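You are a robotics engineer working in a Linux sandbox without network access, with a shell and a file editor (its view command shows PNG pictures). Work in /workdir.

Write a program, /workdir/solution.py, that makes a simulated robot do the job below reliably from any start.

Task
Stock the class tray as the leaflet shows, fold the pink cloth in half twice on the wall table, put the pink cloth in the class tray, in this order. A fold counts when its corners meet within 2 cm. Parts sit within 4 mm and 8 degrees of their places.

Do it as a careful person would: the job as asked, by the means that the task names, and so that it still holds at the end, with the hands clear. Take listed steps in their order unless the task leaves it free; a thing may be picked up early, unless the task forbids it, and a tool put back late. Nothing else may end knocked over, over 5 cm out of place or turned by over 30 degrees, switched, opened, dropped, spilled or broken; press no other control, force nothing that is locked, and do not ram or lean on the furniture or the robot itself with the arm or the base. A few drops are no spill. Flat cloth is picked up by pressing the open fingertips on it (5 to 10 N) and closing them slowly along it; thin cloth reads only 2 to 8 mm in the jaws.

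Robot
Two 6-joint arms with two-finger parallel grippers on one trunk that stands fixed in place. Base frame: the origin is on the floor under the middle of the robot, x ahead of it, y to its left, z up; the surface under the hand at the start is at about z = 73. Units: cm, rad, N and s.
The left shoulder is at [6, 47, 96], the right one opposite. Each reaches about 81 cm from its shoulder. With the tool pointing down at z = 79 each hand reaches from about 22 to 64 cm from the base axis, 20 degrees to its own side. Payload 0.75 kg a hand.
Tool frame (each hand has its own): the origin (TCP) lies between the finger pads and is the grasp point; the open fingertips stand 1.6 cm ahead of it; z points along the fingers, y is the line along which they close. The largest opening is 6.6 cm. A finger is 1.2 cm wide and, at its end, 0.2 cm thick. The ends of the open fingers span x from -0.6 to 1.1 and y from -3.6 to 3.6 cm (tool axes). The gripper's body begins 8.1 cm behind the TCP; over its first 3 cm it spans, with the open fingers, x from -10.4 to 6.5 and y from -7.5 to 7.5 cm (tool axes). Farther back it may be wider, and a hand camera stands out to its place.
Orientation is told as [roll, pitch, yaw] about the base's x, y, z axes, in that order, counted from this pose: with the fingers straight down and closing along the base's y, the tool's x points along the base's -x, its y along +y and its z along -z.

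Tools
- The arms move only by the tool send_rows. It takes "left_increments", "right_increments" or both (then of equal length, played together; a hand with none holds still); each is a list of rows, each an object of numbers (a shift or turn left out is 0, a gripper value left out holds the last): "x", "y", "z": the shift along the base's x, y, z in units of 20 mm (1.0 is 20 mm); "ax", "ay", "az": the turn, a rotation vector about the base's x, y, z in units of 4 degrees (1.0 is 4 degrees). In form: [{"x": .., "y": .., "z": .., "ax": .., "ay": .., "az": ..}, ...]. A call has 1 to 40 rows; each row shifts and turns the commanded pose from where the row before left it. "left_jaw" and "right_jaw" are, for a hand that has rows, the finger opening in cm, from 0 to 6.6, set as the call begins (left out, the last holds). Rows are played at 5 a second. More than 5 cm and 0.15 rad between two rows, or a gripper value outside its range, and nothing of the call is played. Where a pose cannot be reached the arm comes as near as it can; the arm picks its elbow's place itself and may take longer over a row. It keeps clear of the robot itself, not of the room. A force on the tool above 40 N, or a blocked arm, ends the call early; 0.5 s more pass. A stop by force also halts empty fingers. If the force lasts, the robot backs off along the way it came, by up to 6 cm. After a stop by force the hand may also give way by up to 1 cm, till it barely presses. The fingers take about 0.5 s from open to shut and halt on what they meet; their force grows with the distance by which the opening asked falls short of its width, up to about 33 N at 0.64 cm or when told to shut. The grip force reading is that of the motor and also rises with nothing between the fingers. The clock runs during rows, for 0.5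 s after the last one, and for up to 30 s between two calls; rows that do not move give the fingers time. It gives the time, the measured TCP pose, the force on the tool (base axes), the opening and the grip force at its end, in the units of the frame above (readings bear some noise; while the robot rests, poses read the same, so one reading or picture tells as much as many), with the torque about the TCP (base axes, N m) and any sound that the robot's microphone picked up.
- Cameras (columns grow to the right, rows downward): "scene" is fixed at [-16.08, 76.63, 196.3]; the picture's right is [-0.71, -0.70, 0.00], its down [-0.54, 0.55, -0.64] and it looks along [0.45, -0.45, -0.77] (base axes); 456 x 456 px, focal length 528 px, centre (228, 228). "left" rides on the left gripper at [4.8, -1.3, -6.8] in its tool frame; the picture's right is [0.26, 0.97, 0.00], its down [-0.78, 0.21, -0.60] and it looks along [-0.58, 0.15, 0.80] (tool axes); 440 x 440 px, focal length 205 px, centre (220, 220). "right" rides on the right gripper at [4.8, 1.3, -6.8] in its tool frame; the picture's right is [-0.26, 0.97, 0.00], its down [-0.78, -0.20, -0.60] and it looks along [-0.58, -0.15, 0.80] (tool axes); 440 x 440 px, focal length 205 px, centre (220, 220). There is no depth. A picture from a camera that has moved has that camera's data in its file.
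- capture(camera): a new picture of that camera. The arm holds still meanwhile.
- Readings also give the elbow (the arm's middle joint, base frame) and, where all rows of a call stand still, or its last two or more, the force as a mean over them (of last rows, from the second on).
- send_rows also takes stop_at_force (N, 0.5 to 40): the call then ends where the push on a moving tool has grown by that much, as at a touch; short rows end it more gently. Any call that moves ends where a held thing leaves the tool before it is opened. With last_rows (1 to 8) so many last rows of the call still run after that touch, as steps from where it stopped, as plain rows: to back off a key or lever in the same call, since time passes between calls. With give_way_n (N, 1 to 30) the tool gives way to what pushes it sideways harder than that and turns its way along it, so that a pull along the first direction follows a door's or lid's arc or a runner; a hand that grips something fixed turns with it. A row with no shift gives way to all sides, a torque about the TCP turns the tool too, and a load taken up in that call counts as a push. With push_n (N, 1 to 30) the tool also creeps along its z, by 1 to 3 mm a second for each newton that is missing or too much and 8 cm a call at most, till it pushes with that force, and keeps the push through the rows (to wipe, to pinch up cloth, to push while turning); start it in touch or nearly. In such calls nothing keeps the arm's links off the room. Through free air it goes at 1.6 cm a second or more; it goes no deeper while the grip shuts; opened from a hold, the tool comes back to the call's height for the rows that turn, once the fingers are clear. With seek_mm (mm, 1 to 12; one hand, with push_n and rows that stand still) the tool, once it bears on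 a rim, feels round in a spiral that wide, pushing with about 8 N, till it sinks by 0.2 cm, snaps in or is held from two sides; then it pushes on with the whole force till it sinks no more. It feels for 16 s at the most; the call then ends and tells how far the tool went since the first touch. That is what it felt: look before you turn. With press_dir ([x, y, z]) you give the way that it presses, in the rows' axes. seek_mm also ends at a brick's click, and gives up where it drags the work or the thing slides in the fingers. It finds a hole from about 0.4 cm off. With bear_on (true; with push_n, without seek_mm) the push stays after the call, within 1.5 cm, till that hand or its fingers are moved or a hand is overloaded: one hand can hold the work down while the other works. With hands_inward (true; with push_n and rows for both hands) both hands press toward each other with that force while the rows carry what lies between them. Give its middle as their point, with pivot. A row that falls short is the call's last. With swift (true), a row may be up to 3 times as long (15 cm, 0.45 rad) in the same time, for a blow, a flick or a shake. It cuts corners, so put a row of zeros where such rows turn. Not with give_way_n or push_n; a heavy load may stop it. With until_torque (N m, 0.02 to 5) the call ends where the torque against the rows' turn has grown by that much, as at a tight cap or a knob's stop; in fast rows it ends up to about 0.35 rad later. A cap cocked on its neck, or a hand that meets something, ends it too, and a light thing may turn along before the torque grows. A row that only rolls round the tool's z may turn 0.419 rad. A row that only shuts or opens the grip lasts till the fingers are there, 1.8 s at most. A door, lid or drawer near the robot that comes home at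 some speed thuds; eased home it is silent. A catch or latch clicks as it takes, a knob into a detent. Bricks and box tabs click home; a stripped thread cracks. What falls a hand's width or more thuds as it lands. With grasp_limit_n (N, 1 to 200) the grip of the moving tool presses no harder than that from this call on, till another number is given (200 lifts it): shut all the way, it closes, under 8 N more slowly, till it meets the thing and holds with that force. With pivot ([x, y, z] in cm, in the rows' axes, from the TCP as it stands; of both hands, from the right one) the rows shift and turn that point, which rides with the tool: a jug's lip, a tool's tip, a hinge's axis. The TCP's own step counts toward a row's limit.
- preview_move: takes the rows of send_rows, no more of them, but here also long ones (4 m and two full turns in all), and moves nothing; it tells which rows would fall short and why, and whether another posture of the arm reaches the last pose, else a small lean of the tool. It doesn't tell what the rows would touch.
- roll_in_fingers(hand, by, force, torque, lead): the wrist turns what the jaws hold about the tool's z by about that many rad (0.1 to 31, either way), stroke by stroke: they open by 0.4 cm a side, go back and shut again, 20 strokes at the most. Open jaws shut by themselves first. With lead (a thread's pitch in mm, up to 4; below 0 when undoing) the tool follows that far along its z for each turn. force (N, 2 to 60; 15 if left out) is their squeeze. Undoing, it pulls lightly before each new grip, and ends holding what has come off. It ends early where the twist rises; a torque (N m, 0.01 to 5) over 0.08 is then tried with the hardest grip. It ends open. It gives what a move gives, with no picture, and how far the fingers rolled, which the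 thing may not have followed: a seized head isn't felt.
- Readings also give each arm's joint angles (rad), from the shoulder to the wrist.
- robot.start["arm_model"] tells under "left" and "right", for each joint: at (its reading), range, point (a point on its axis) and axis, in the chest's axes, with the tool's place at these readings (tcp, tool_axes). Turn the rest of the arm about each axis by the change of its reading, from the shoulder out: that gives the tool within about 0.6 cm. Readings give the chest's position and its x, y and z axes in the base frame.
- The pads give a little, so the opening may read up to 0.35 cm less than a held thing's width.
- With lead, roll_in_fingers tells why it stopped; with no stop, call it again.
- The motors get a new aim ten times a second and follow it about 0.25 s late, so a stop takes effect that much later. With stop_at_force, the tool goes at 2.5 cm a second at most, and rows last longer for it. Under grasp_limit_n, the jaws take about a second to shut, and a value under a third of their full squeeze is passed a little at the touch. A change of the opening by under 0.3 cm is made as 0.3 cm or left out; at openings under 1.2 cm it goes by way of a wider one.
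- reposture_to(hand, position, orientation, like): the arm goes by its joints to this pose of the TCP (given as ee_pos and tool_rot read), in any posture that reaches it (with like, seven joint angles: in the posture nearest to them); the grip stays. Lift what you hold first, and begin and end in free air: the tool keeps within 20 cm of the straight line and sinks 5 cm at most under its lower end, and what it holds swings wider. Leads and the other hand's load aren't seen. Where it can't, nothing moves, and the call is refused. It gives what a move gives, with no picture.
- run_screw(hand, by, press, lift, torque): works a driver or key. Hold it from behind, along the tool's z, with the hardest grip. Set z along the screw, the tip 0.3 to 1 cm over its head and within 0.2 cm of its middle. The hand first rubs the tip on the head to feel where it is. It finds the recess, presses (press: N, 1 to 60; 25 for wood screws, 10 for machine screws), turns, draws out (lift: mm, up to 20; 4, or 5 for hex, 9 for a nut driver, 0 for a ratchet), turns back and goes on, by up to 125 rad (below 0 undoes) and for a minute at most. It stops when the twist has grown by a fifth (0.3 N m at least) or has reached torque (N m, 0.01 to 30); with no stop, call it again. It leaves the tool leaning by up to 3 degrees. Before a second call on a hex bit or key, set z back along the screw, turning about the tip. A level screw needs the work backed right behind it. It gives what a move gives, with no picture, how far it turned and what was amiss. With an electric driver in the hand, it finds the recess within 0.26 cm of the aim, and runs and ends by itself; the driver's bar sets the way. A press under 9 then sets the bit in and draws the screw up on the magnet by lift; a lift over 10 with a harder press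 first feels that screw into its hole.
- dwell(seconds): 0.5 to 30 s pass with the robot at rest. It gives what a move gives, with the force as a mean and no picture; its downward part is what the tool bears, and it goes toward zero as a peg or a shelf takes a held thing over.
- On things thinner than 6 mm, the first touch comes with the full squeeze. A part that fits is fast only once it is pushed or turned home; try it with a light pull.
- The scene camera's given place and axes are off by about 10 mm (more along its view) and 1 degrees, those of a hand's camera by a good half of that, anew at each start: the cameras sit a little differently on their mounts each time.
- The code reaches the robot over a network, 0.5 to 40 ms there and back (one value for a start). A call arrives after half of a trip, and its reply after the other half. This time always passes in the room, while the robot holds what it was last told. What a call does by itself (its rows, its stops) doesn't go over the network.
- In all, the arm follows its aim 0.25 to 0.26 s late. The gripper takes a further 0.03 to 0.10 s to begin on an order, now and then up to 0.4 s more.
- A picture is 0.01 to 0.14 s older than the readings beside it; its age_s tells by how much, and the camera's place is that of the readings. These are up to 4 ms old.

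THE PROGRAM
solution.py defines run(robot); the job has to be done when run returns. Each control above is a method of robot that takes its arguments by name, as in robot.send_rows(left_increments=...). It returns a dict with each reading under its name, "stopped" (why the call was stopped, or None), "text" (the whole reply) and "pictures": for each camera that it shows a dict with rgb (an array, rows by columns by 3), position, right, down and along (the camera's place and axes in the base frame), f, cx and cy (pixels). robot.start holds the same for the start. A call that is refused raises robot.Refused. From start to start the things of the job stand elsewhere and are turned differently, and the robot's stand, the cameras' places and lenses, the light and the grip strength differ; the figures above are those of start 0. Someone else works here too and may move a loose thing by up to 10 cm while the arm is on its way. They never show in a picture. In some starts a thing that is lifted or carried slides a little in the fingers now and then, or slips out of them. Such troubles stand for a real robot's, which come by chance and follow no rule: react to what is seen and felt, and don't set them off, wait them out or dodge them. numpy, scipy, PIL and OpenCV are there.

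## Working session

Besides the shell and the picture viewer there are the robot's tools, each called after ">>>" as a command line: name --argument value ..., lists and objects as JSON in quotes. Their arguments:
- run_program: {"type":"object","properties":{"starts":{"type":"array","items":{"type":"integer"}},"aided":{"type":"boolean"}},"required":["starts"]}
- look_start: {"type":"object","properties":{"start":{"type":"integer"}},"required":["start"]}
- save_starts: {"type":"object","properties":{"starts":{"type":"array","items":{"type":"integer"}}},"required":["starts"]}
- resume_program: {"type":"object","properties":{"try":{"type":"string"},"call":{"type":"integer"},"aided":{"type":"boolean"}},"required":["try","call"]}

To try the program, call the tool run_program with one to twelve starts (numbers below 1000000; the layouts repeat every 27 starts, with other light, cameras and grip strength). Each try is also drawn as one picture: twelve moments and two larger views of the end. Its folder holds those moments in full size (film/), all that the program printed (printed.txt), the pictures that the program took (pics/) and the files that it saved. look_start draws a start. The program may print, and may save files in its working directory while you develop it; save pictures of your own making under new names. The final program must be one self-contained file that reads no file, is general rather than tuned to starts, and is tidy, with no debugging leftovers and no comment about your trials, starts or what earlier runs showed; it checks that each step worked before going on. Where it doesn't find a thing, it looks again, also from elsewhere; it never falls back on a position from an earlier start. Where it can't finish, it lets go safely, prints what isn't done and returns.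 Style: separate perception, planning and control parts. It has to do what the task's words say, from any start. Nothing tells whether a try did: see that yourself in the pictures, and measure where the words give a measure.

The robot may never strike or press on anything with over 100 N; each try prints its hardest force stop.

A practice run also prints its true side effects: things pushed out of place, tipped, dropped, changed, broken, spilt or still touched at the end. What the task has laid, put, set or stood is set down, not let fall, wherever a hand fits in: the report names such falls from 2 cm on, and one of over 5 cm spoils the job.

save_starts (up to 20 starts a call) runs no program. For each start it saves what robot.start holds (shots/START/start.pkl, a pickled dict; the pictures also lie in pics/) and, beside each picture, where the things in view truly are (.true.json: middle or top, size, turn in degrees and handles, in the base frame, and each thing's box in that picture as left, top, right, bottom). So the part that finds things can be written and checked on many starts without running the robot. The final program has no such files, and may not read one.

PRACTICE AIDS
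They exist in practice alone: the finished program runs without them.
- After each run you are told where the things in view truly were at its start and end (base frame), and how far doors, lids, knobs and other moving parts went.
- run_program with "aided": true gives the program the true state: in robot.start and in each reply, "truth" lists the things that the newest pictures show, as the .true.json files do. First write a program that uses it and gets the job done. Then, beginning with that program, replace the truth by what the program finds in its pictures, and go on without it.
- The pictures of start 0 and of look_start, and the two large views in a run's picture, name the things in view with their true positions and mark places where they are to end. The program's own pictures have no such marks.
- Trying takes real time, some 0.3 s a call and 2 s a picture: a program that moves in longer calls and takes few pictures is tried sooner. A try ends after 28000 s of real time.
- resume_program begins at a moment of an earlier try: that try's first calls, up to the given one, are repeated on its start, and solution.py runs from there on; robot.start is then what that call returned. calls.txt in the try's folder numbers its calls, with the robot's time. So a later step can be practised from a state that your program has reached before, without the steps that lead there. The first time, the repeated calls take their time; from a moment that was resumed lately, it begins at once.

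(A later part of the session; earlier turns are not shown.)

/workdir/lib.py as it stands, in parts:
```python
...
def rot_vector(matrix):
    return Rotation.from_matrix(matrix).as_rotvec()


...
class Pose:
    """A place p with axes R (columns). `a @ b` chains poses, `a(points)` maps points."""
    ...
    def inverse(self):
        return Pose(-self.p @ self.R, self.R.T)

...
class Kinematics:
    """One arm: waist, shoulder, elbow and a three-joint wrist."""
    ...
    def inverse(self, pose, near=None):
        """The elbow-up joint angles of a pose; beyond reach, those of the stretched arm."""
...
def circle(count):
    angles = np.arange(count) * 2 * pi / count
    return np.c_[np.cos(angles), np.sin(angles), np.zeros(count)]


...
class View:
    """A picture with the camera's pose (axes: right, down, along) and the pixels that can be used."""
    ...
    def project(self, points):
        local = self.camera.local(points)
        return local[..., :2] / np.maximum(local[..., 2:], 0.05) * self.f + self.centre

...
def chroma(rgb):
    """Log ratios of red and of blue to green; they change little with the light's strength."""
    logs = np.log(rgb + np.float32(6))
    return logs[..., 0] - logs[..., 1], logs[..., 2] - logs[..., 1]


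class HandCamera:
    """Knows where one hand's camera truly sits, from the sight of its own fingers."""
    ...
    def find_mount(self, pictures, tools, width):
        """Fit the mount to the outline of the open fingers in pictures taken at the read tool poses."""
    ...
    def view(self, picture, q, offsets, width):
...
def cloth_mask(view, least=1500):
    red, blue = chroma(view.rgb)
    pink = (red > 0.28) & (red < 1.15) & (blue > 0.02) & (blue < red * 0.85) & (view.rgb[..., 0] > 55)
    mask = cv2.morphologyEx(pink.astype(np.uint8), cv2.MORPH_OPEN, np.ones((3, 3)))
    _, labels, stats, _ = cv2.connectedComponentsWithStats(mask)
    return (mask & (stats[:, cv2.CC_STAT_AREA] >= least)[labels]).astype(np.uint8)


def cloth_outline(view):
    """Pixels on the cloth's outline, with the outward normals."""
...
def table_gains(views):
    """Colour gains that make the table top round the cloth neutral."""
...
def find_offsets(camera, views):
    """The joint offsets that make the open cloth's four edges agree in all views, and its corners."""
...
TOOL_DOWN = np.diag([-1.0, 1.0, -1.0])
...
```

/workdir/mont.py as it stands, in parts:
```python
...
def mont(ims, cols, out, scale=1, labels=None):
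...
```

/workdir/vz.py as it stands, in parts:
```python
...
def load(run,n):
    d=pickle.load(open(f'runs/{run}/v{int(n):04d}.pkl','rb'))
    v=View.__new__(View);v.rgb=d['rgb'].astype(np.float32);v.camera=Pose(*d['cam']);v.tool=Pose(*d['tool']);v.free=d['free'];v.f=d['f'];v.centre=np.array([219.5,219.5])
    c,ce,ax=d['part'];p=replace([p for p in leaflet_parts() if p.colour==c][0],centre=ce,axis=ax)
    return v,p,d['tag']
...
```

```bash
cd /workdir && cat src/q_stock.py exp/dbg.py exp/s2.py build.py
```

```text
# ======================================================================================
# The job: stocking the tray
# ======================================================================================

DIP_JOINTS = [WAIST, SHOULDER, WRIST]
SEARCH_PATTERN = [(0, 0), (0, 0), (-0.15, 0), (0.15, 0), (0, 0.15), (0, -0.15), (0, 0), (-0.25, 0), (0.25, 0)]


class Stocker:
    """Brings the parts to the tray; the left hand sets each down for the right one in the middle of the table."""

    def __init__(self, station):
        self.station, self.room = station, station.room
        self.left, self.right = station.arms
        self.last_seen = None

    def stock(self, part):
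        self.last_seen, troubles = None, []
        for _ in range(14):
            if part.colour not in self.room.parts:
                self.station.look_for(part, self.last_seen)
            try:
                if self.advance(self.room.parts[part.colour]):
                    return
            except Trouble as trouble:
                say('TROUBLE', G['r'].n, part, trouble)  #D
                troubles.append(str(trouble))
                self.room.parts.pop(part.colour, None)
                self.station.let_go()
                if len(troubles) > 5:
                    break
        raise Trouble(troubles[-1] if troubles else f"the {part} could not be stood up")

    def advance(self, part):
        """Take the part one step nearer to its place; true once it sits there."""
        room, self.last_seen = self.room, part.centre
        if room.is_seated(part):
            room.stocked.append(room.parts.pop(part.colour))
            return True
        if part.upright:
            grasp = plan_carry(self.right.kinematics, room, part, [(0, room.seated(part))], release_heights(part))
            if grasp.pose:
                held = self.pick(self.right, part, grasp)
                return held is not None and self.insert(held)
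        goals = self.relay(part)
        arm, grasp = min(((arm, plan_carry(arm.kinematics, room, part, goals)) for arm in self.station.arms),
                         key=lambda choice: choice[1].cost)
        if grasp.pose is None:
            raise Trouble(f"no hand can get at the {part}")
        held = self.pick(arm, part, grasp)
        if held:
            self.put_down(arm, goals)
        return False

    def relay(self, part):
        """Spools catch in cloth, so they go beside it; tubes and pots go on it, where they cannot roll."""
        if part.kind is SPOOL:
            return relay_goals(part, bare_spot(self.room)[0])
        return relay_goals(part, relay_spot(self.room, [arm.kinematics.shoulder for arm in self.station.arms], part))

    def sight(self, arm, part, radius):
        view = arm.look()
        seen = refit_part(part, view, radius)
        dbg(arm, 'sight', seen or part)  #D
        if seen is None:
            raise Trouble(f"the {part} is not where it was")
        return seen if seen.upright else with_cap_found(seen, [view])

    def pick(self, arm, part, grasp):
        """Take a part and lift it a little; gives it in the tool's frame, or None if the grasp needs new thought."""
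        say('pick', arm.side, part, part.centre, part.axis, desc(grasp))  #D
        self.station.travel(arm, grasp.pose.shifted(-5 * grasp.pose.R[:, 2]), jaw=6.6)
        seen = self.sight(arm, part, 3.0)
        if norm(seen.centre - part.centre) > 1.2 or seen.axis @ part.axis < 0.95:
            self.room.parts[part.colour] = seen
            return None
        pose = grasp.pose.shifted(seen.centre - part.centre)
        arm.move(raised(pose), pose.shifted(3.0 * UP), step=2.0, jaw=grasp.opening)
        seen = self.sight(arm, seen, 1.5)
        pose = grasp.pose.turned(np.cross(part.axis, seen.axis) * (not part.upright), part.centre).shifted(seen.centre - part.centre)
        arm.move(pose.shifted(0.15 * UP), step=1.2)
        for _ in range(2):
            if norm(arm.pose(PAD) - pose(PAD)) > 0.18:
                arm.nudge(PAD, pose(PAD))
        say('  at', arm.pose.p - pose.p)  #D
        arm.jaws(0.0, 6, grasp_limit_n=7)
        arm.jaws(0.0, grasp_limit_n=200)
        say('  width', arm.width, arm.reply[arm.side + '_gripper_force'], arm.pose.p - pose.p)  #D
        held = seen.moved(arm.pose.inverse())
        if not (self.holds(arm, part) and arm.move(arm.pose.shifted(2 * UP), step=1.0)):
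            raise Trouble(f"the fingers did not get hold of the {part}")
        arm.load = replace(held, centre=held.centre * [1, 0, 1], axis=unit(held.axis * [1, 0, 1]))
        del self.room.parts[part.colour]
        return arm.load

    @staticmethod
    def holds(arm, part):
        return abs(arm.width - 2 * part.kind.radius + 0.2) < 0.45

    def carry(self, arm, pose):
        try:
            self.station.travel(arm, pose, arm.load)
        finally:
            self.last_seen = arm.pose.p

    def feel(self, arm, screens=()):
        """Look at the held part, except where things may hide it; gives the view."""
        if not self.holds(arm, arm.load):
            raise Trouble(f"the {arm.load} slipped out of the fingers")
        view = arm.look()
        found = refit_held(arm.load, view.without(screens))
        dbg(arm, 'held', found.moved(view.tool), norm(found.centre - arm.load.centre), found.centre)  #D
        if found.fit > 0.35:
            arm.load = found
        return view

    def put_down(self, arm, goals):
        """Set the held part down without pressing on it."""
        for _ in range(3):
            release = plan_release(arm.kinematics, self.room, arm.load, goals)
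            if release.pose is None:
                raise Trouble(f"the {arm.load} cannot be set down as it is held")
            goal = arm.load.moved(release.pose)
            self.carry(arm, release.pose)
            arm.move(release.pose.shifted(2.5 * UP), step=2.0)
            self.feel(arm)
            pose = min(holding_poses(arm.load, goal), key=lambda pose: pose.gap(release.pose)[1])
            if pose.gap(release.pose)[1] < 0.15:
                break
        arm.move(pose.shifted(0.9 * UP), step=1.0)
        middle = arm.load.centre
        for _ in range(3):
            above = (arm.pose(middle) - goal.centre)[2]
            if above > 0.35:
                arm.nudge(middle, arm.pose(middle) - (above - 0.2) * UP)
        say('  down', arm.pose.p - pose.p, arm.force)  #D
        self.room.parts[goal.colour] = replace(goal, centre=arm.pose(middle) - (arm.pose(middle) - goal.centre) * UP)
        self.station.release(arm, release.opening)

    def refit_tray(self, view, stock, reaches):
        """False if the tray is not where it was."""
        tray = fit_tray(self.room.tray, stock, view.without(self.room.parts.values()), reaches)
        if tray.fit > 0.4:
            self.room.tray = tray
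        dbgtray(self.right, tray)  #D
        return tray.fit > 0.4

    def survey(self, reaches=(10, 6, 4, 3, 2, 2), screens=()):
        """Look at the part in the right hand and at the tray behind it."""
        view = self.feel(self.right, screens)
        return self.refit_tray(view.without([self.right.load.moved(view.tool)]), self.room.stocked, reaches)

    def insert(self, part):
        """Bring the held part into its place; true if it is seen to sit there."""
        arm, room = self.right, self.room
        for aside in SEARCH_PATTERN:
            release = self.hover(part)
            if release.pose is None:
                break
            if self.line_up(aside) and self.dip():
                self.lower(part.place[2] + max((release.pose(arm.load.foot) - room.seated(part).foot)[2], 0.25))
                self.station.release(arm, release.opening)
                return self.check_seat(part)
        self.put_down(arm, self.relay(part))
        return False

    def foot_miss(self):
        """Where the held part's foot is, from the middle of its mouth, in the tray's axes."""
        return self.room.tray.pose.local(self.right.pose(self.right.load.foot)) - mouth_of(self.right.load)

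    def lean(self):
        return norm(np.cross(self.right.pose.R @ self.right.load.axis, self.room.tray.pose.R[:, 2]))

    def hover(self, part):
        """Hold the part upright just above its mouth, in a way that will let the fingers go; gives that release."""
        arm, room, height = self.right, self.room, 0.9
        for _ in range(8):
            release = plan_release(arm.kinematics, room, arm.load, [(0, room.seated(part))], release_heights(part), arm.pose)
            miss = self.foot_miss()
            say('  hover', part, miss, 'lean', degrees(self.lean()), desc(release))  #D
            if release.pose is None:
                break
            turn = arm.pose.gap(release.pose)[1]
            if norm(miss[:2]) < 0.8 and 0.4 < miss[2] < 1.6 and self.lean() < 0.045 and turn < 0.2:
                return release
            if miss[2] < 0.4 and norm(miss[:2]) < 3:
                arm.move(arm.pose.shifted((1.4 - miss[2]) * UP), step=1.0)
            if norm(miss[:2]) > 3 or turn > 0.3:
                self.carry(arm, release.pose)
                if not self.survey((20, 14, 10, 8, 6, 4, 3, 2, 2)):
                    self.station.look_for_tray(arm.load)
            else:
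                pose = release.pose.shifted(room.tray.pose(mouth_of(part) + height * UP) - release.pose(arm.load.foot))
                arm.move(pose.shifted(0.8 * UP), pose, step=1.5)
                self.survey()
                height += np.clip(0.9 - self.foot_miss()[2], -0.3, 0.7)
        return Move()

    def line_up(self, aside):
        """Shift the part until a turn of the shoulder alone would lead its foot into the mouth."""
        arm = self.right
        for _ in range(4):
            for attempt in range(4):
                if self.foot_miss()[2] < 0.15 or self.lean() > 0.075:
                    return False
                turns = arm.turns_to(arm.load.foot, self.room.tray.pose(mouth_of(arm.load) + [*aside, 0]), DIP_JOINTS)
                turns[SHOULDER] = 0.0
                off = norm(arm.kinematics.forward(arm.q + arm.offsets + turns)(arm.load.foot) - arm.pose(arm.load.foot))
                say('    off', off)  #D
                if off < (0.06 if attempt else 0.1):
                    break
                arm.turn(turns)
            if attempt == 0:
                break
            self.survey()
        return True

    def dip(self):
        """Lower the lined-up part; true if its foot is seen to have entered the mouth."""
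        arm, part, tray = self.right, self.right.load, self.room.tray.pose
        slant = arm.turns_to(part.foot, tray(mouth_of(part) - 0.4 * UP), DIP_JOINTS) * np.eye(6)[SHOULDER]
        onward = arm.turns_to(part.foot, arm.pose(part.foot) - 0.55 * UP, DIP_JOINTS)
        arm.turn(slant / 3, slant * 2 / 3, slant, slant, slant + onward, free=False)
        say('  dipped', self.foot_miss(), arm.force)  #D
        if self.foot_miss()[2] > 0.15 or -0.6 < self.foot_miss()[2] < -0.2:
            arm.turn(onward, 1.5 * onward, free=False)
        cup = replace(part, centre=tray(mouth_of(part) + (0.2 - part.kind.half) * UP), axis=tray.R[:, 2])
        self.survey(screens=[] if part.kind is SPOOL else [cup])
        miss = self.foot_miss()
        say('  PECK', part.kind.name, miss, 'IN' if miss[2] < -0.4 and norm(miss[:2]) < 0.55 else 'blocked', arm.force)  #D
        return miss[2] < -0.4 and norm(miss[:2]) < 0.55

    def lower(self, level):
        """Slide the part down its hole or peg until its foot is at this level of the tray."""
        arm, tray = self.right, self.room.tray.pose
        now = arm.load.moved(arm.pose)
        start = arm.pose.turned(np.cross(now.axis, tray.R[:, 2]), now.foot).shifted(tray(np.r_[now.place[:2], level]) - now.foot)
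        for _ in range(6):
            height = tray.local(arm.pose(arm.load.foot))[2]
            if height < level + 0.25:
                return
            arm.move(start.shifted(max(height - 2.0 - level, 0) * tray.R[:, 2]), step=0.7)
            say('  lower', tray.local(arm.pose(arm.load.foot)) - [*arm.load.place[:2], level], arm.force)  #D
            if tray.local(arm.pose(arm.load.foot))[2] > height - 0.1:
                return

    def check_seat(self, part):
        room, view = self.room, self.right.look()
        G['part'] = room.seated(part); G['t'] = None  #D
        self.refit_tray(view.without([room.seated(part)]), room.stocked, (12, 8, 6, 4, 3, 2, 2))
        seen = fit_part(room.seated(part), [view], [8, 8, 8, 40, 40, 40], (4, 3, 2, 2))
        dbg(self.right, 'seated', seen, room.tray.pose.local(seen.foot) - part.place, part_quality(seen, [view]));dbgtray(self.right, room.tray)  #D
        if part_quality(seen, [view]) < 0.15 or not room.is_seated(seen):
            raise Trouble(f"the {part} did not go home")
        room.stocked.append(part)
        return True


import pickle,os,time
np.set_printoptions(precision=2,suppress=True,linewidth=170)
OUT=open('out.txt','w');G={}
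def say(*a): print(*[f'{x:.2f}' if isinstance(x,float) else x for x in a],file=OUT,flush=True)
class Rec:
    def __init__(s,robot): s.r=robot; s.start=robot.start; s.Refused=robot.Refused; s.truth=robot.start.get('truth'); s.n=0; G['r']=s; s.t=0
    def __getattr__(s,name):
        def call(**k):
            if s.n>G.get('limit',900): raise RuntimeError('call limit')
            r=getattr(s.r,name)(**k); s.n+=1
            if name=='capture': s.truth=r.get('truth')
            else:
                s.t=r.get('t',s.t)
                if r.get('stopped'): say('STOP',s.n,r['stopped'][:200])
            return r
        return call
_look=Arm.look
def look(s):
    G['v']=v=_look(s);G['im']=None;return v
Arm.look=look
def canvas():
    if G.get('im') is None: G['im']=cv2.resize(np.clip(G['v'].rgb,0,255).astype(np.uint8)[...,::-1],None,fx=2,fy=2,interpolation=cv2.INTER_CUBIC)
    return G['im']
def dots(pts,col):
    v=G['v'];u=v.project(pts);im=canvas()
    for p in u[v.sees(u)]: cv2.circle(im,tuple(np.round((p*2+.5)*4).astype(int).tolist()),5,col,-1,cv2.LINE_AA,2)
    cv2.imwrite(f"d{G['r'].n:04d}.jpg",im[::-1,::-1],[cv2.IMWRITE_JPEG_QUALITY,92])
def truth(name): return [t for t in G['r'].truth or [] if name in t['name']]
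def dbg(arm,tag,part,*more):
    v=G['v'];G['part']=part
    pickle.dump(dict(rgb=v.rgb.astype(np.float16),cam=(v.camera.p,v.camera.R),tool=(v.tool.p,v.tool.R),free=v.free,f=v.f,part=part and (part.colour,part.centre,part.axis),tag=tag,truth=G['r'].truth),open(f"v{G['r'].n:04d}.pkl",'wb'))
    if part is None: return dots(np.array([[0,0,300.]]),(0,0,0))
    dots(part_outline(part,v.camera.p)[0],(0,255,0))
    t=G['t']=min(truth(part.kind.name),key=lambda t:norm(t['centre']-part.centre),default=None)
    say(' ',G['r'].n,tag,part.centre,f'fit {part.fit:.2f}',*more,*(('t-e',t['centre']-part.centre,t['tilt']) if t else ()))
def dbgtray(arm,tray):
    dots(tray.pose(tray.edges(tray.pose.local(G['v'].camera.p),G['room'].stocked)[0]),(0,0,255))
    T=[t for t in truth('class tray') if 'centre' in t]
    if T and G.get('t'):
        P=Pose([*T[0]['centre'][:2],73],rot_z(radians(T[0]['yaw']+90)))
        say('    REL',G['part'].kind.name,P.local(G['t']['centre'])-tray.pose.local(G['part'].centre),T[0]['centre'][:2],T[0]['yaw'],f'{tray.fit:.2f}')
def desc(m):
    if m.pose is None: return 'NONE'
    z=m.pose.R[:,2];return f"cost {m.cost:.1f} lean {degrees(acos(-z[2])):.0f} az {degrees(bearing(z)):.0f} open {m.opening:.1f}"
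def run(robot):
    robot=Rec(robot);t0=time.time()
    try: go(robot)
    except Exception:
        import traceback;say(traceback.format_exc()[-700:])
    say('end',robot.n,robot.t,time.time()-t0,time.process_time())
def own():
    t=truth('cloth');return np.array(t[0]['own_corners']) if t else None
def fm(c): return ' | '.join(' '.join(f'{v:.1f}' for v in p) for p in c)+f" spread {norm(c[:,None]-c,axis=2).max():.1f}"
def tcloth(): return None if own() is None else fm(own())
def dbgcloth(tag,c):
    ok=~np.isnan(c).any(1);dots(np.vstack([edge_points([G['v']])[0],[[0,0,300.]]]),(255,0,0))
    if ok.sum()>1: dots(np.vstack([np.linspace(a,b,30) for a,b in zip(c[ok],np.roll(c[ok],1,0))]),(0,255,0))
    say(' ',G['r'].n,tag,c[:,:2].ravel(),'T',tcloth())
def shot(tag,arm,O,goal=None):
    arm.look();dbg(None,tag,None);c=own();say('P',G['r'].n,tag,'' if c is None else fm(c-O),arm.width,'tip',arm.pose(TIP)-O,*(('miss',arm.pose.p-goal.p) if goal else ()))

def keep(st,*more):
    r=st.robot
    st.robot=st.left.robot=st.right.robot=None
    import types,sys
    m=sys.modules.setdefault(Station.__module__,types.ModuleType(Station.__module__));m.__dict__.update({k:v for k,v in globals().items() if isinstance(v,type)})
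    pickle.dump((st,more),open(f'state{r.n}.pkl','wb'));say('KEPT',r.n)
    st.robot=st.left.robot=st.right.robot=r
def restore(robot,src):
    import glob,types,sys
    m=sys.modules.setdefault(Station.__module__,types.ModuleType(Station.__module__));m.__dict__.update({k:v for k,v in globals().items() if isinstance(v,type)})
    no=os.getcwd().split('start')[-1];f=sorted(glob.glob(f'/workdir/runs/{src}_start{no}/state*.pkl'))[-1]
    st,more=pickle.load(open(f,'rb'));st.robot=st.left.robot=st.right.robot=robot;robot.n=int(f.split('state')[-1][:-4]);G['room']=st.room
    return st,*more
def go(robot):
    no=int(os.getcwd().split('start')[-1])
    st=Station(robot);st.get_to_know_room();G['room']=r=st.room
    say('room',robot.n,r.low,r.tray and r.tray.fit,len(r.parts),np.degrees(st.left.offsets),np.degrees(st.right.offsets))
    S=Stocker(st);F=Folder(st);P=leaflet_parts()
    F.clear_front_strip()
    if no<270:
        for p in P:
            try: S.stock(p);say('DONE',p,robot.n,robot.t,tcloth())
            except Trouble as t: say('FAILED',p,t);return
    c=F.fold();say('DONE fold',robot.n)
    keep(st,F,c)
    F.stow(c);say('DONE stow',robot.n)
    st.let_go()
import sys,glob
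parts=sorted(glob.glob('/workdir/src/[a-w]_*.py'))
txt=''.join(open(p).read() for p in parts)
open('/workdir/lib.py','w').write(txt)
for e in sys.argv[1:]: txt+=open(e).read()
open('/workdir/solution.py','w').write(txt.rstrip()+'\n')

# undefined-name check
import symtable, builtins
_src=open('solution.py').read();_t=symtable.symtable(_src,'solution.py','exec')
_def={s.get_name() for s in _t.get_symbols() if s.is_assigned() or s.is_imported() or s.is_namespace()}|set(dir(builtins))
_used=set()
def _walk(t):
    for s in t.get_symbols():
        if s.is_referenced() and (s.is_global() or t is _t):
            _used.add(s.get_name())
            if s.get_name() not in _def: print('UNDEFINED',s.get_name(),'in',t.get_name())
    for c in t.get_children(): _walk(c)
_walk(_t)
if '-u' in sys.argv or len(sys.argv)==1: print('unused:',sorted(_def-set(dir(builtins))-_used))
```

```bash
cd /workdir && cat src/r_fold.py; cat dg.sh; cat md.py
```

```text
# ======================================================================================
# The job: the cloth
# ======================================================================================

STRIP_LOOKS = [(17, 22, 92, 0, 5, 0), (6, 22, 90, 0, 0, 0)]


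class Folder:
    """Shifts the cloth, folds it twice and lays it in the tray."""

    def __init__(self, station):
        self.station, self.room = station, station.room
        self.left, self.right = self.arms = station.arms
        self.kinematics = [arm.kinematics for arm in self.arms]
        self.size = cloth_size(self.room.cloth)
        self.hang = (self.size[0] - PINCH_OPENING) / 2 + 0.3

    def touch_down(self, poses, opening, force):
        """Bring both hands down on the cloth until they press on it."""
        for arm, pose in zip(self.arms, poses):
            self.station.travel(arm, pose.shifted(-7 * arm.kinematics.sign * LEFT), jaw=opening)
        glide(self.arms, [pose.shifted(3 * UP) for pose in poses], 2.5)
        glide(self.arms, [pose.shifted(0.4 * UP) for pose in poses], 1.0)
        press({arm: [{}] * 4 for arm in self.arms}, force)

    def lift_off(self, height):
        glide(self.arms, [arm.pose.shifted(height * UP) for arm in self.arms], 1.0)

    def slide(self, near_edge):
        poses, shifts = zip(*plan_slide(self.kinematics, self.room, near_edge))
        self.touch_down(poses, 0.0, 4)
        say('  pressed', [(a.pose.p - p.p, a.force[2].item()) for a, p in zip(self.arms, poses)], shifts)  #D
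        press({arm: [dict(zip("xyz", (shift / ROW_SHIFT / 8).tolist()))] * 8 + [{}] for arm, shift in zip(self.arms, shifts)}, 4)
        say('  slid', [(a.pose.p - p.p, a.force[2].item()) for a, p in zip(self.arms, poses)])  #D
        self.lift_off(4)
        self.station.look_for_cloth()

    def clear_front_strip(self):
        """Slide the open cloth back until a spool has room in front of it."""
        for _ in range(3):
            say('strip', *bare_spot(self.room), tcloth())  #D
            if bare_spot(self.room)[1] > 5.8:
                return
            self.slide(self.room.low[0] + 6.8)

    def draw_near(self):
        """Slide the open cloth forward where the hands could not pinch it with upright fingers."""
        self.station.look_for_cloth()
        for _ in range(2):
            leaning = any(pose.R[2, 2] > -0.997 for pose in plan_pinches(self.kinematics, self.room.cloth))
            if leaning and self.room.cloth[[0, 3], 0].mean() > self.room.low[0] + 2:
                self.slide(self.room.low[0] + 0.7)

    @staticmethod
    def holds_cloth(arm):
        return 0.05 < arm.width < 1.0

    def pinch(self):
        """Pinch up both ends of the line that halves the cloth; gives the hands' poses there."""
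        for _ in range(4):
            self.draw_near()
            poses = plan_pinches(self.kinematics, self.room.cloth)
            c0 = own()  #D
            self.touch_down(poses, PINCH_OPENING, 10)
            level_fingertips(self.arms, 10)
            press({arm: [{}] * 10 for arm in self.arms}, 10, jaw=0.0, grasp_limit_n=7.5)
            play({arm: [{}] * 3 for arm in self.arms}, 0.0, grasp_limit_n=200)
            say('  grab', [(a.pose.p - p.p, a.width, round(degrees(acos(-p.R[2, 2])))) for a, p in zip(self.arms, poses)])  #D
            self.right.look(); say('P pinch', PINCH_OPENING, None if c0 is None else (own() - c0)[[0, 3, 1, 2], 0])  #D
            self.lift_off(3)
            glide(self.arms, [pose.shifted(5 * UP) for pose in poses], 1.0)
            say('  lifted', [a.width for a in self.arms])  #D
            if all(map(self.holds_cloth, self.arms)):
                return poses
            say('TROUBLE pinch')  #D
            glide(self.arms, [pose.shifted(1.0 * UP) for pose in poses], 1.0)
            play({arm: [{}] * 4 for arm in self.arms}, 6.6)
            self.lift_off(6)
        raise Trouble("the cloth could not be pinched up")

    def lead(self, paths):
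        done = move_together(self.arms, paths)
        say('  led', [(a.pose.p - p[-1].p, a.width) for a, p in zip(self.arms, paths)])  #D
        if not done or not all(map(self.holds_cloth, self.arms)):
            raise Trouble("the cloth slipped out of the fingers")

    @staticmethod
    def withdraw(arm, opening, shift):
        """Open the fingers and draw them out of the cloth."""
        arm.jaws(opening, 3)
        arm.move(arm.pose.shifted(shift), step=1.0)
        arm.move(arm.pose.shifted(8 * UP), step=2.0)

    def look_at_strip(self, places):
        front = self.room.low[0]
        views = []
        for place in places:
            self.station.go(self.left, look_pose(self.left, front + place[0], *place[1:]), jaw=6.6)
            views.append(self.left.look())
        dbgcloth('strip', find_cloth(views))  #D
        return find_cloth(views)

    def first_fold(self):
        """Halve the cloth and draw its near end over the table's edge; the right hand keeps its hold. Gives the strip's corners."""
        front = self.room.low[0]
        for paths in plan_first_fold(self.kinematics, self.pinch(), self.hang, front):
            self.lead(paths)
            shot('f1', self.left, (self.left.pose(TIP) + self.right.pose(TIP)) / 2)  #D
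        self.withdraw(self.left, 2.5, -3 * self.left.pose.R[:, 2])
        corners = self.look_at_strip(STRIP_LOOKS)
        for _ in range(3):
            missing = corners[3, 0] - (front - OVERHANG - 0.2)
            say('  missing', missing)  #D
            if not missing > 0.25:
                break
            self.right.move(self.right.pose.shifted(-min(1.2 * missing, 2.0) * AHEAD), step=0.5)
            corners = self.look_at_strip(STRIP_LOOKS[::-1])
        return corners

    def take_open_corner(self, corners):
        """Reach under the open corner where it sticks out over the table's edge, and grip both layers."""
        arm = self.left
        edge = np.array([self.room.low[0], corners[3, 1] - 0.6, TABLE_Z])
        ways = [holding_pose(arm.kinematics, edge + place, 43, 0, 6.0) for place in
                ([-2, 6, 6], [-2.4, 4, 1], [-2.3, 2.5, -2.2], [-1.7, -0.3, -2.5], [-1.6, -1.7, -2.5])]
        self.station.go(arm, ways[0], jaw=6.0)
        arm.move(*ways[:3], step=1.2)
        arm.move(*ways[3:], step=0.8)
        shot('under', arm, edge, ways[4])  #D
        arm.move(holding_pose(arm.kinematics, edge + [-1.5, -2.0, -0.6], 46, 0, 6.0),
                 holding_pose(arm.kinematics, edge + [-1.2, -2.4, 0.4], EDGE_TILT, 0, 6.0),
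                 holding_pose(arm.kinematics, edge + [-0.4, -2.7, 0.4], EDGE_TILT, 0, 6.0), step=0.5)
        for opening, rise in ((3.6, 0.5), (1.6, 0.8), (0.0, 1.0)):
            arm.move(holding_pose(arm.kinematics, edge + [-0.4, -2.7, rise], EDGE_TILT, 0, opening), step=1.0, jaw=opening)
        arm.jaws(0.0, 3)
        shot('shut', arm, edge)  #D
        if not self.holds_cloth(arm):
            raise Trouble("the left hand could not take the cloth's corners")

    def second_fold(self, strip):
        """Gives the middle of the packet."""
        self.take_open_corner(strip)
        tips = [arm.pose(TIP) for arm in self.arms]
        inset = tips[0][0] - strip[3, 0] - 0.7
        plan = SecondFold(self.kinematics, tips, PINCH_INSET + 0.2 - inset)
        corner, yaw = np.array([PACKET_END, strip[2, 1] + 1.5, TABLE_Z]), 0.0
        say('  grip', inset, plan.apart)  #D
        for paths in plan.lift(strip[2, 0]):
            self.lead(paths)
        seen = find_cloth([self.left.look()], self.left.pose(TIP)[0] + 2.5)
        dbgcloth('free end', seen)  #D
        if norm(seen[2] - corner) < 4:
            corner, yaw = seen[2], np.nan_to_num(bearing(seen[2] - seen[1]) - pi / 2)
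        self.lead(plan.close(self.left.pose(TIP), corner + rot_z(yaw) @ [-inset - 0.7, -3.0, 1.2], yaw))
        shot('closed', self.left, corner)  #D
        self.withdraw(self.right, 2.0, [0, -3.5, 1.5])
        self.station.go(self.right, self.right.pose.shifted(-12 * LEFT))
        self.withdraw(self.left, 1.5, [0, 4.0, 1.5])
        shot('done', self.left, corner)  #D
        return corner - [self.size[1] / 4, self.size[0] / 4, 0]

    def find_packet(self, near):
        """The corners of the twice folded cloth, which should lie near this point."""
        views = []
        for pose in looks_round(self.right.kinematics, self.room, near):
            self.station.travel(self.right, pose, jaw=6.6)
            views.append(self.right.look())
            corners = find_cloth(views)
            dbgcloth('packet', corners)  #D
            if len(views) > 1 and not np.isnan(corners).any():
                return corners
        raise Trouble("the folded cloth is nowhere to be seen")

    def fold(self):
        """Gives the corners of the packet."""
        corners = self.find_packet(self.second_fold(self.first_fold()))
        say('packet size', cloth_size(corners) - self.size[::-1] / 2)  #D
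        if abs(cloth_size(corners) - self.size[::-1] / 2).max() > 2.5:
            raise Trouble("the second fold did not come out even")
        return corners

    def work_upper_finger(self, point, azimuth, tilt, openings):
        """Open or shut the right hand while its lower finger stays where it is."""
        for opening in openings:
            self.right.move(scooping_pose(self.right.kinematics, point, azimuth, tilt, opening), step=1.0, jaw=opening)

    def scoop(self, corners):
        """Slip a finger under the packet's spine and grip it; gives the place and the azimuth of the grip."""
        arm = self.right
        spine, azimuth = (corners[0] + corners[3]) / 2, radians(12)
        before, under = (scooping_pose(arm.kinematics, spine + u * heading(azimuth), azimuth, SCOOP_TILT, 6.6) for u in (-1.5, 2.2))
        say('  clear', clearance(before, 6.6, self.room.fixtures()), arm.kinematics.inverse(before))  #D
        self.station.travel(arm, before, jaw=6.6)
        arm.move(before.shifted(2.5 * UP), step=2.0)
        arm.move(before, step=1.0)
        say('  low', arm.pose.p - before.p, arm.force)  #D
        arm.move(under, step=0.6)
        say('  under', arm.pose.p - under.p, arm.force); shot('under', arm, spine)  #D
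        grip = spine + 2.2 * heading(azimuth)
        for opening, rise in ((4.5, 0.85), (2.5, 1.35), (1.2, 1.7), (0.0, 1.7)):
            self.work_upper_finger(grip + rise * UP, azimuth, SCOOP_TILT, [opening])
        arm.jaws(0.0, 3)
        shot('spine', arm, spine)  #D
        return grip, azimuth

    def stow(self, corners):
        arm, tray = self.right, self.room.tray
        for _ in range(3):
            grip, azimuth = self.scoop(corners)
            if arm.width > 0.05:
                break
            self.withdraw(arm, 3.0, 0.5 * UP - 3.5 * heading(azimuth))
            corners = self.find_packet(corners.mean(0))
        for path in plan_stowing(arm.kinematics, tray, grip, azimuth, cloth_size(corners)[0] - 2.2):
            if not arm.move(*path, step=1.2) or arm.width < 0.05:
                raise Trouble("the cloth slipped out of the fingers")
            shot('stow', arm, tray.pose([tray.COMPARTMENT, 0, 0])); self.left.look(); dbg(None, '', None)  #D
        azimuth = bearing(path[-1].R[:, 2])
        self.work_upper_finger(path[-1](TIP), azimuth, 45, (1.5, 3.0))
        arm.move(arm.pose.shifted(2.5 * UP - 3.5 * heading(azimuth)), step=1.0)
        corners = self.find_packet(tray.pose([tray.COMPARTMENT, 0, 0]))
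        say('stowed', tray.pose.local(corners)[:, :2].ravel())  #D


for d in runs/$1_start*/; do echo "== $d"; grep -E "${2:-^P|strip \[.*T|free end|grip|yaw|STOP|Error|LOST|Trouble:|TROUB|SHORT|packet|stowed|spine}" $d/out.txt | cut -c1-${3:-175}; done
import sys,glob,cv2,numpy as np
from mont import mont
# md.py run cols size n1 n2 ...  (crop: c0 c1 c2 c3 through env)
import os
run,cols,size=sys.argv[1],int(sys.argv[2]),int(sys.argv[3]);ims=[];L=[]
crop=list(map(int,os.environ.get('CROP','0 880 0 880').split()))
for n in sys.argv[4:]:
    r=run
    if ':' in n: r,n=n.split(':')
    im=cv2.imread(f'runs/{r}/d{int(n):04d}.jpg')[crop[0]:crop[1],crop[2]:crop[3]];ims.append(cv2.resize(im,None,fx=size/im.shape[1],fy=size/im.shape[1],interpolation=cv2.INTER_AREA));L.append(n)
mont(ims,cols,'v/m.png',1,L)
```

```bash
cd /workdir && head -c 2500 runs/068_start320/out.txt; ls runs/068_start320/pics | head -40 | tr '\n' ' '; cat runs/068_start320/printed.txt | tail -20 | cut -c1-300
```

```text
  cloth [35.11 -4.42 62.95 -4.06 64.48 24.69 36.61 26.71] 37.4 28.2 73.1 | 36.9 -5.0 73.1 | 64.6 -4.8 73.1 | 65.2 27.3 73.1 spread 42.9
room 56 [ 18.6 -62.   73. ] 0.97 6 [ 1.68  0.15 -0.1   1.68 -0.28 -0.17] [ 0.56 -0.02 -0.05  1.26  1.15  2.76]
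strip [23.2 -2.  73. ] 9.00 37.4 28.2 73.1 | 36.9 -5.0 73.1 | 64.6 -4.8 73.1 | 65.2 27.3 73.1 spread 42.9
  cloth [35.16 -4.41 63.14 -4.04 64.22 24.75 36.51 26.74] 37.4 28.2 73.1 | 36.9 -5.0 73.1 | 64.6 -4.8 73.1 | 65.2 27.3 73.1 spread 42.9
  pressed [(array([ 0.2 , -0.2 , -0.11]), 10.4), (array([0.23, 0.43, 0.02]), 9.7)] (array([-17.21,   0.6 ,   0.  ]), array([-15.86,  -0.6 ,  -0.  ]))
  slid [(array([-16.91,   1.23,  -1.35]), -7.0), (array([-15.7 ,  -1.2 ,  -2.58]), -5.6)]
  cloth [30.44 -4.94 54.13 -4.36 53.64 26.25 30.25 26.75] 31.2 28.0 68.7 | 31.0 -5.5 68.9 | 55.3 -4.9 73.1 | 55.0 28.2 73.1 spread 41.6
  tilt [-0.79, -0.86]
  tilt [-0.51, -0.5]
  tilt [-0.1, -0.33]
  tilt [-0.1, -0.03]
  grab [(array([ 0.66, -0.56, -0.12]), 0.2, 0), (array([0.6 , 0.87, 0.02]), 0.16, 0)]
P pinch 3.20 [-0.6 -1.  -0.7 -2.3]
  lifted [0.16, 0.16]
  led [(array([-0.29, -0.16,  0.06]), 0.2), (array([-0.57, -0.09, -0.55]), 0.16)]
P 100 f1 0.6 18.4 -13.1 | -0.4 -15.2 -15.3 | 3.8 -17.3 -7.8 | 1.4 15.8 -10.9 spread 36.2 0.20 tip [ 0.01 13.1   0.3 ]
  LOST AIM right [-0.11 -1.84  3.25  0.96 -3.05 -0.38] [ 1.38  0.99  0.62 -0.03  0.91  1.35]
  led [(array([-0.03, -0.04, -0.06]), 0.2), (array([-0.07,  0.18,  0.48]), 0.16)]
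P 102 f1 19.4 1.6 -12.7 | -12.6 5.7 -13.6 | -14.2 -5.7 -7.3 | 16.8 0.9 -11.0 spread 34.8 0.20 tip [13.15 -0.1  -0.26]
  LOST AIM left [  2.06   6.88 -10.05   1.5    2.42  -0.96] [ 0.94  0.75  1.49 -0.8   0.71  1.53]
  LOST AIM right [ -2.7   -0.9   16.32  88.67  -6.4  -91.06] [1.27 0.67 1.63 0.42 0.33 0.85]
  led [(array([-0.09,  3.14,  2.56]), 0.2), (array([0.1 , 4.15, 3.22]), 0.16)]
P 104 f1 18.3 12.2 -4.1 | -12.1 9.7 -11.1 | -10.8 -4.8 -6.7 | 15.8 11.0 -4.0 spread 33.8 0.20 tip [13.03 -0.4  -0.26]
  112 strip [15.97  3.26 47.81  5.49 47.76 18.59 18.26 16.52] T 49.3 20.0 73.1 | 19.2 16.5 65.8 | 20.2 3.0 70.3 | 47.0 18.5 73.2 spread 33.8
  missing 2.06
  117 strip [14.87  2.68 46.85  5.43 46.93 18.7  16.64 15.69] T 48.4 20.0 73.1 | 17.3 16.2 67.9 | 19.4 3.2 72.9 | 46.0 18.4 73.2 spread 33.5
  missing 0.44
  122 strip [14.84  2.49 46.83  5.45 46.89 18.79 16.63 15.3 ] T 48.4 20.0 73.1 | 17.3 15.1 67.5 | 19.6 3.2 73.0 | 46.0 18.4 73.2 spread 33.3
  missing 0.43
  127 strip [14.81  2.37 46.74  5.48 46.91 18.83 16.6  15.000_left.json 000_left.png 000_right.json 000_right.png 000_scene.json 000_scene.png 005_left.json 005_left.png 007_left.json 007_left.png 009_left.json 009_left.png 012_left.json 012_left.png 014_left.json 014_left.png 017_left.json 017_left.png 019_left.json 019_left.png 023_right.json 023_right.png 025_right.json 025_right.png 027_right.json 027_right.png 030_right.json 030_right.png 032_right.json 032_right.png 035_right.json 035_right.png 037_right.json 037_right.png 041_left.json 041_left.png 043_left.json 043_left.png 045_left.json 045_left.png 
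```

```bash
cd /workdir && ls *.py exp/*.py | tr '\n' ' '; cat mont.py; cat t22.py | head -40; cat t34.py
```

```text
ba.py base.py build.py ds.py e1.py em.py em2.py em3.py em4.py exp/cl.py exp/cl2.py exp/collect.py exp/collect2.py exp/common.py exp/dbg.py exp/f1.py exp/fold1.py exp/fold2.py exp/fold3.py exp/fold4.py exp/fold5.py exp/fold6.py exp/fold7.py exp/h.py exp/j1.py exp/j2.py exp/p1.py exp/p10.py exp/p11.py exp/p12.py exp/p13.py exp/p14.py exp/p15.py exp/p16.py exp/p17.py exp/p18.py exp/p19.py exp/p2.py exp/p20.py exp/p20_good.py exp/p3.py exp/p4.py exp/p5.py exp/p6.py exp/p7.py exp/p8.py exp/p9.py exp/s1.py exp/s2.py exp/x1.py fing.py k0.py kin.py lag.py lag2.py ld.py ld2.py lib.py mc.py md.py ml.py mont.py mp.py prep.py show.py solution.py sub.py sv.py t0.py t1.py t10.py t11.py t12.py t13.py t14.py t15.py t16.py t17.py t18.py t19.py t2.py t20.py t21.py t22.py t23.py t24.py t3.py t30.py t31.py t32.py t33.py t34.py t35.py t36.py t37.py t38.py t4.py t5.py t6.py t7.py t8.py t9.py trayfit.py vz.py import sys, cv2, numpy as np
def mont(ims, cols, out, scale=1, labels=None):
    ims=[cv2.resize(i,None,fx=scale,fy=scale,interpolation=cv2.INTER_CUBIC) if scale!=1 else i.copy() for i in ims]
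    h=max(i.shape[0] for i in ims); w=max(i.shape[1] for i in ims)
    rows=(len(ims)+cols-1)//cols
    M=np.zeros((rows*h,cols*w,3),np.uint8)
    for k,i in enumerate(ims):
        if labels: cv2.putText(i,str(labels[k]),(3,16),0,0.55,(0,255,255),2)
        M[(k//cols)*h:(k//cols)*h+i.shape[0],(k%cols)*w:(k%cols)*w+i.shape[1]]=i
    cv2.imwrite(out,M)
from lib import *
import json,glob,pickle
np.set_printoptions(precision=1,suppress=True,linewidth=200)
def layout(k):
    T={}
    for f in glob.glob(f'shots/{k}/pics/*.true.json')+glob.glob(f'shots/{k}/*.true.json'):
        d=json.load(open(f))
        for t in (d if isinstance(d,list) else d.get('things',d)):
            T[(t['name'],str(t.get('centre',t.get('top'))))]=t
    return list(T.values())
if __name__=='__main__':
    for t in layout(0): print({k:v for k,v in t.items() if k!='box'})
from t22 import *
for k in range(27):
    T=layout(k);g=lambda n:[t for t in T if n in t['name']]
    s=str(k)
    if g('wall table'): tb=g('wall table')[0];s+=f" xf {tb['top'][0]-23.75:.1f} ty {tb['top'][1]}"
    if g('cloth') : o=np.array(g('cloth')[0]['own_corners']);s+=f" cloth {o[:,:2].mean(0)} yaw {degrees(bearing(o[0]-o[1]))-90:.0f}"
    tr=[t for t in g('class tray') if 'centre' in t]
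    if tr:
        tr=tr[0];P=Pose([*tr['centre'][:2],73],rot_z(radians(tr['yaw']+90)));q=P([[u,v,0] for u in(-17.5,17.5) for v in(-11.45,11.45)]);q=q[np.argsort(-q[:,1])[:2]];q=q[np.argsort(q[:,0])];s+=f" rim {q[:,:2].ravel()}"
    b=[t for t in g('board') if 'centre' in t]
    if b: s+=f" board {b[0]['centre'][:2]} {b[0].get('yaw')}"
    print(s)
```

```bash
cd /workdir && cat runs/068_start320/pics/005_left.json; echo; head -12 runs/068_start320/calls.txt | cut -c1-200; ls runs/068_start320 | grep -v '^[dv][0-9]' | tr '\n' ' '; cat start0/pics/000_left.json; python - <<'E'
import cv2,glob,sys
from mont import mont
fs=sorted(glob.glob('runs/068_start320/pics/0[0-5]*_[lr]*.png'))
fs=[f for f in fs if not f.split('/')[-1].startswith('000')]
mont([cv2.resize(cv2.imread(f)[::-1,::-1],(220,220),interpolation=cv2.INTER_AREA) for f in fs[:21]],7,'v/m.png',1,[f.split('/')[-1][:5] for f in fs[:21]])
E
```

```text
{"position": [27.12, 15.28, 106.54], "right": [0.2875, 0.9578, 0.0017], "down": [0.7742, -0.2334, 0.5884], "along": [0.5639, -0.1677, -0.8086], "f": 205.2, "cx": 220.0, "cy": 220.0, "age_s": 0.032}
1 1.1 s reposture_to
2 2.9 s reposture_to
3 5.0 s send_rows
4 5.0 s capture
5 6.8 s send_rows
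6 6.8 s capture
7 8.5 s send_rows
8 8.6 s capture
9 10.3 s send_rows
10 10.3 s capture
11 12.7 s send_rows
12 12.7 s capture
calls.txt film film.png out.txt pics printed.txt solution.py {"position": [26.52, 15.45, 113.9], "right": [-0.2571, 0.9663, 0.0112], "down": [0.7798, 0.2007, 0.593], "along": [0.5708, 0.1613, -0.8051], "f": 205.2, "cx": 220.0, "cy": 220.0, "age_s": 0.045}
```

View /workdir/v/m.png

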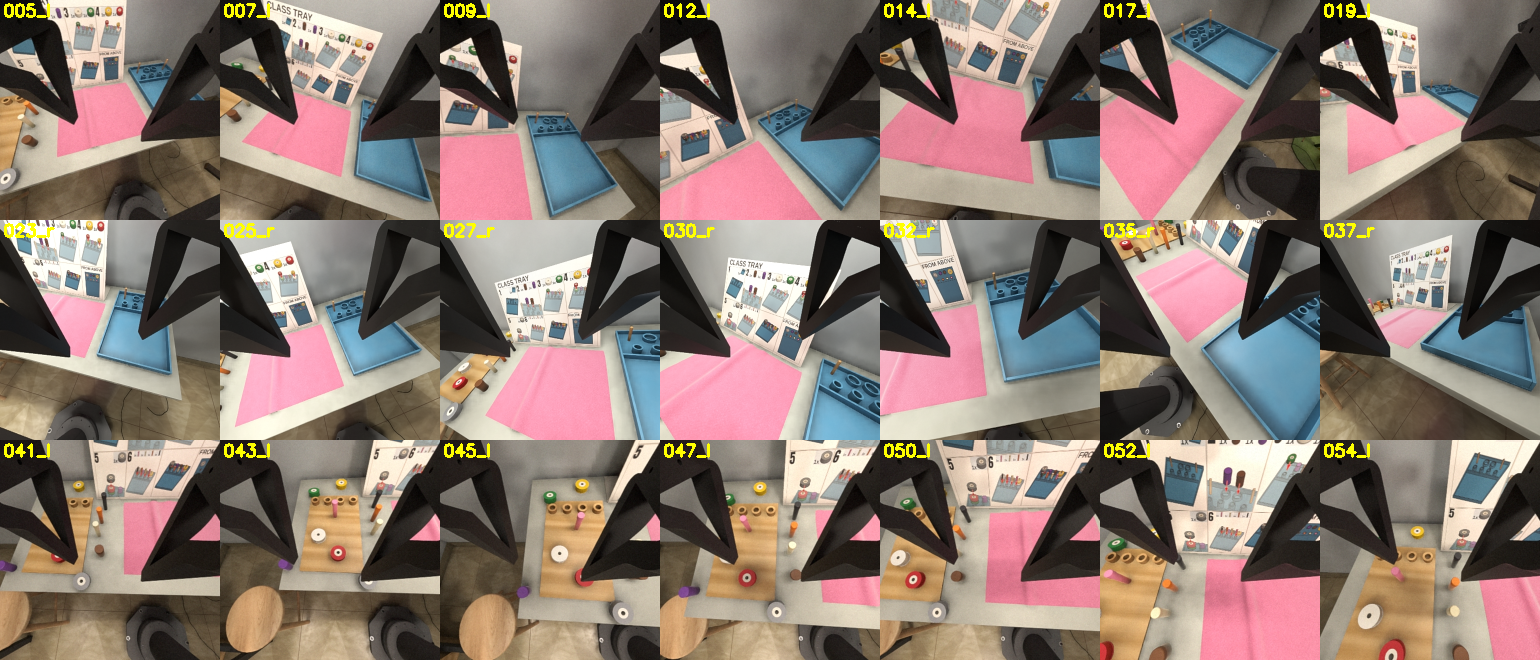

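```bash
cd /workdir && cat > replay.py <<'E'
from lib import *
import json,glob,pickle,os
np.set_printoptions(precision=2,suppress=True,linewidth=200)
S0=pickle.load(open('shots/0/start.pkl','rb'))
def told(side):
    p=S0['pictures'][side];cam=Pose(p['position'],np.c_[p['right'],p['down'],p['along']])
    tool=Pose(S0[side+'_ee_pos'],Rotation.from_euler('xyz',S0[side+'_tool_rot']).as_matrix()@TOOL_DOWN)
    return tool.inverse()@cam
TOLD={s:told(s) for s in('left','right')}
def shot(f):
    side='left' if 'left' in f else 'right'
    p=json.load(open(f[:-4]+'.json'));p['rgb']=cv2.imread(f)[...,::-1].copy()
    cam=Pose(p['position'],np.c_[p['right'],p['down'],p['along']]);tool=cam@TOLD[side].inverse()
    return p,tool,Kinematics(side).inverse(tool)
def shots(d,side):
    return [shot(f) for f in sorted(glob.glob(f'{d}/pics/0*_{side}.png'))[1:18]]
def cloth_truth(d):
    for l in open(d+'/out.txt'):
        if l.startswith('  cloth ['):
            try: return np.array([[float(v) for v in p.split()[:3]] for p in l.split(']')[1].split('spread')[0].split('|')])[[1,2,3,0]]
            except Exception: return None
E
cat > t40.py <<'E'
from replay import *
import sys
from mont import mont
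d=sys.argv[1];ims=[]
for side in('left','right'):
    sh=shots(d,side)[:7];cam=HandCamera(Kinematics(side))
    print(side,cam.find_mount([s[0] for s in sh],[s[1] for s in sh],6.6),cam.mount.p-cam.told.p,np.degrees(rot_vector(cam.mount.R@cam.told.R.T)))
    cam.gains=table_gains([cam.view(p,q,np.zeros(6),6.6) for p,_,q in sh]);print(cam.gains)
    views=[cam.view(p,q,np.zeros(6),6.6) for p,_,q in sh]
    o,c,s=find_offsets(cam,views);print(np.degrees(o),c[:,:2].ravel(),s)
    for v in views:
        im=np.clip(v.rgb,0,255).astype(np.uint8)[...,::-1].copy();im[v.free==0]//=2
        for p in cloth_outline(v)[0]: cv2.circle(im,tuple(np.round(p).astype(int).tolist()),2,(0,255,0),-1)
        for p in v.project(np.vstack([np.linspace(a,b,30) for a,b in zip(c,np.roll(c,1,0))])): cv2.circle(im,tuple(np.round(p).astype(int).tolist()),2,(255,0,0),-1)
        ims.append(cv2.resize(im[::-1,::-1],(220,220),interpolation=cv2.INTER_AREA))
print(cloth_truth(d)[:,:2].ravel())
mont(ims,7,'v/m.png')
E
python build.py >/dev/null; OMP_NUM_THREADS=1 python t40.py runs/068_start320
```

```text
left True [-0.02 -0.05 -0.79] [ 0.29 -0.05  0.37]
[0.94 0.98 1.1 ]
[ 0.    0.16 -0.1   1.7  -0.22 -0.04] [63.99 -5.88 65.1  26.41 37.22 27.62 36.42 -5.55] 0.2387258133467069
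right True [ 0.11 -0.31 -0.01] [0.27 0.14 0.11]
[0.96 0.98 1.07]
[ 0.    0.24 -0.23  1.28  1.19  2.63] [63.73 -4.64 64.25 15.85 36.45 31.17 36.26 -4.73] 0.19185325158071137
[36.9 -5.  64.6 -4.8 65.2 27.3 37.4 28.2]
```

View /workdir/v/m.png

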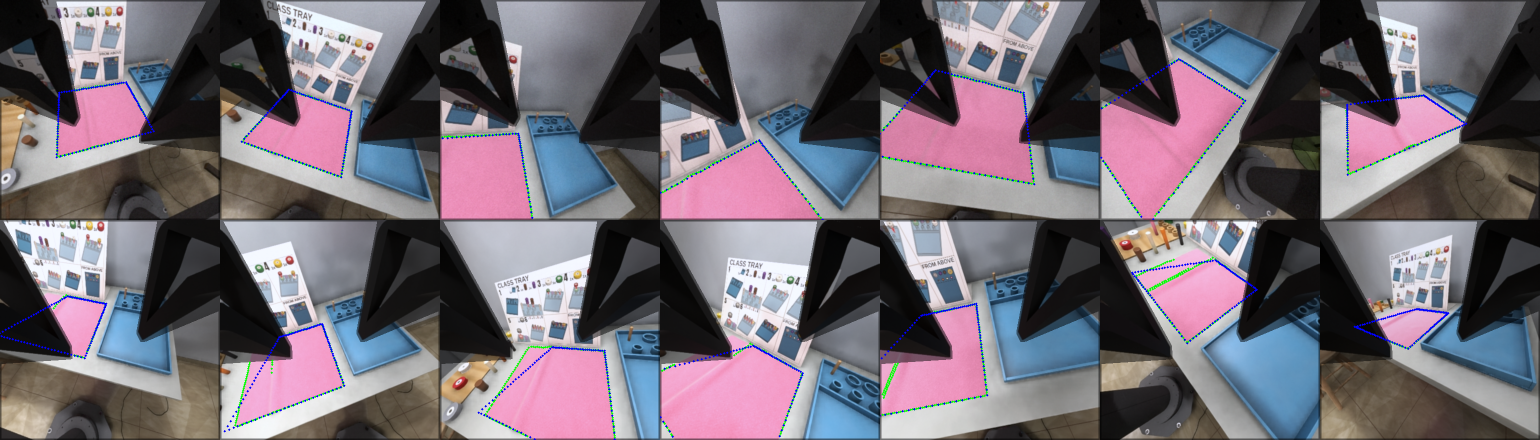

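```bash
cd /workdir && cat > t41.py <<'E'
from replay import *
import sys
ds=[d for d in sorted(glob.glob('runs/*_start*')) if os.path.exists(d+'/pics/037_right.png') or os.path.exists(d+'/pics/036_right.png') or os.path.exists(d+'/pics/038_right.png')]
seen={}
for d in ds:
    if int(d[5:8])>=44: seen[d.split('start')[1]]=d
print(len(seen),list(seen.values()))
for d in list(seen.values()):
    out=''
    for side in('left','right'):
        r=[]
        for p,_,q in shots(d,side)[:7]:
            v=View(p);m=cloth_mask(v)>0;red,blue=chroma(v.rgb)
            if m.sum()>3000: r.append(np.percentile(red[m],50))
        out+=f' {side} {min(r):.2f}-{max(r):.2f}'
    print(d,out)
E
OMP_NUM_THREADS=1 python t41.py | cut -c1-900
```

```text
24 ['runs/056_start0', 'runs/044_start13', 'runs/052_start7', 'runs/047_start12', 'runs/052_start3', 'runs/047_start4', 'runs/056_start1', 'runs/056_start11', 'runs/056_start6', 'runs/063_start270', 'runs/060_start271', 'runs/063_start276', 'runs/068_start281', 'runs/068_start272', 'runs/063_start273', 'runs/061_start274', 'runs/058_start275', 'runs/068_start277', 'runs/058_start278', 'runs/060_start279', 'runs/058_start280', 'runs/068_start293', 'runs/068_start292', 'runs/068_start320']
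runs/056_start0  left 0.42-0.54 right 0.46-0.57
runs/044_start13  left 0.42-0.52 right 0.43-0.49
runs/052_start7  left 0.49-0.54 right 0.43-0.56
runs/047_start12  left 0.49-0.58 right 0.48-0.58
runs/052_start3  left 0.48-0.57 right 0.43-0.55
runs/047_start4  left 0.44-0.53 right 0.45-0.58
runs/056_start1  left 0.43-0.55 right 0.52-0.65
runs/056_start11  left 0.55-0.61 right 0.44-0.58
runs/056_start6  left 0.46-0.56 right 0.42-0.54
runs/063_start270  left 0.45-0.56 right 0.42-0.53
runs/060_start271  left 0.37-0.49 right 0.38-0.49
runs/063_start276  left 0.48-0.58 right 0.44-0.55
runs/068_start281  left 0.38-0.51 right 0.38-0.50
runs/068_start272  left 0.42-0.55 right 0.36-0.49
runs/063_start273  left 0.44-0.54 right 0.39-0.51
runs/061_start274  left 0.49-0.58 right 0.42-0.55
runs/058_start275  left 0.46-0.53 right 0.39-0.54
runs/068_start277  left 0.55-0.60 right 0.37-0.51
runs/058_start278  left 0.45-0.56 right 0.45-0.53
runs/060_start279  left 0.44-0.55 right 0.45-0.56
runs/058_start280  left 0.38-0.52 right 0.42-0.52
runs/068_start293  left 0.49-0.57 right 0.39-0.55
runs/068_start292  left 0.48-0.56 right 0.40-0.53
runs/068_start320  left 0.43-0.54 right 0.32-0.45
```

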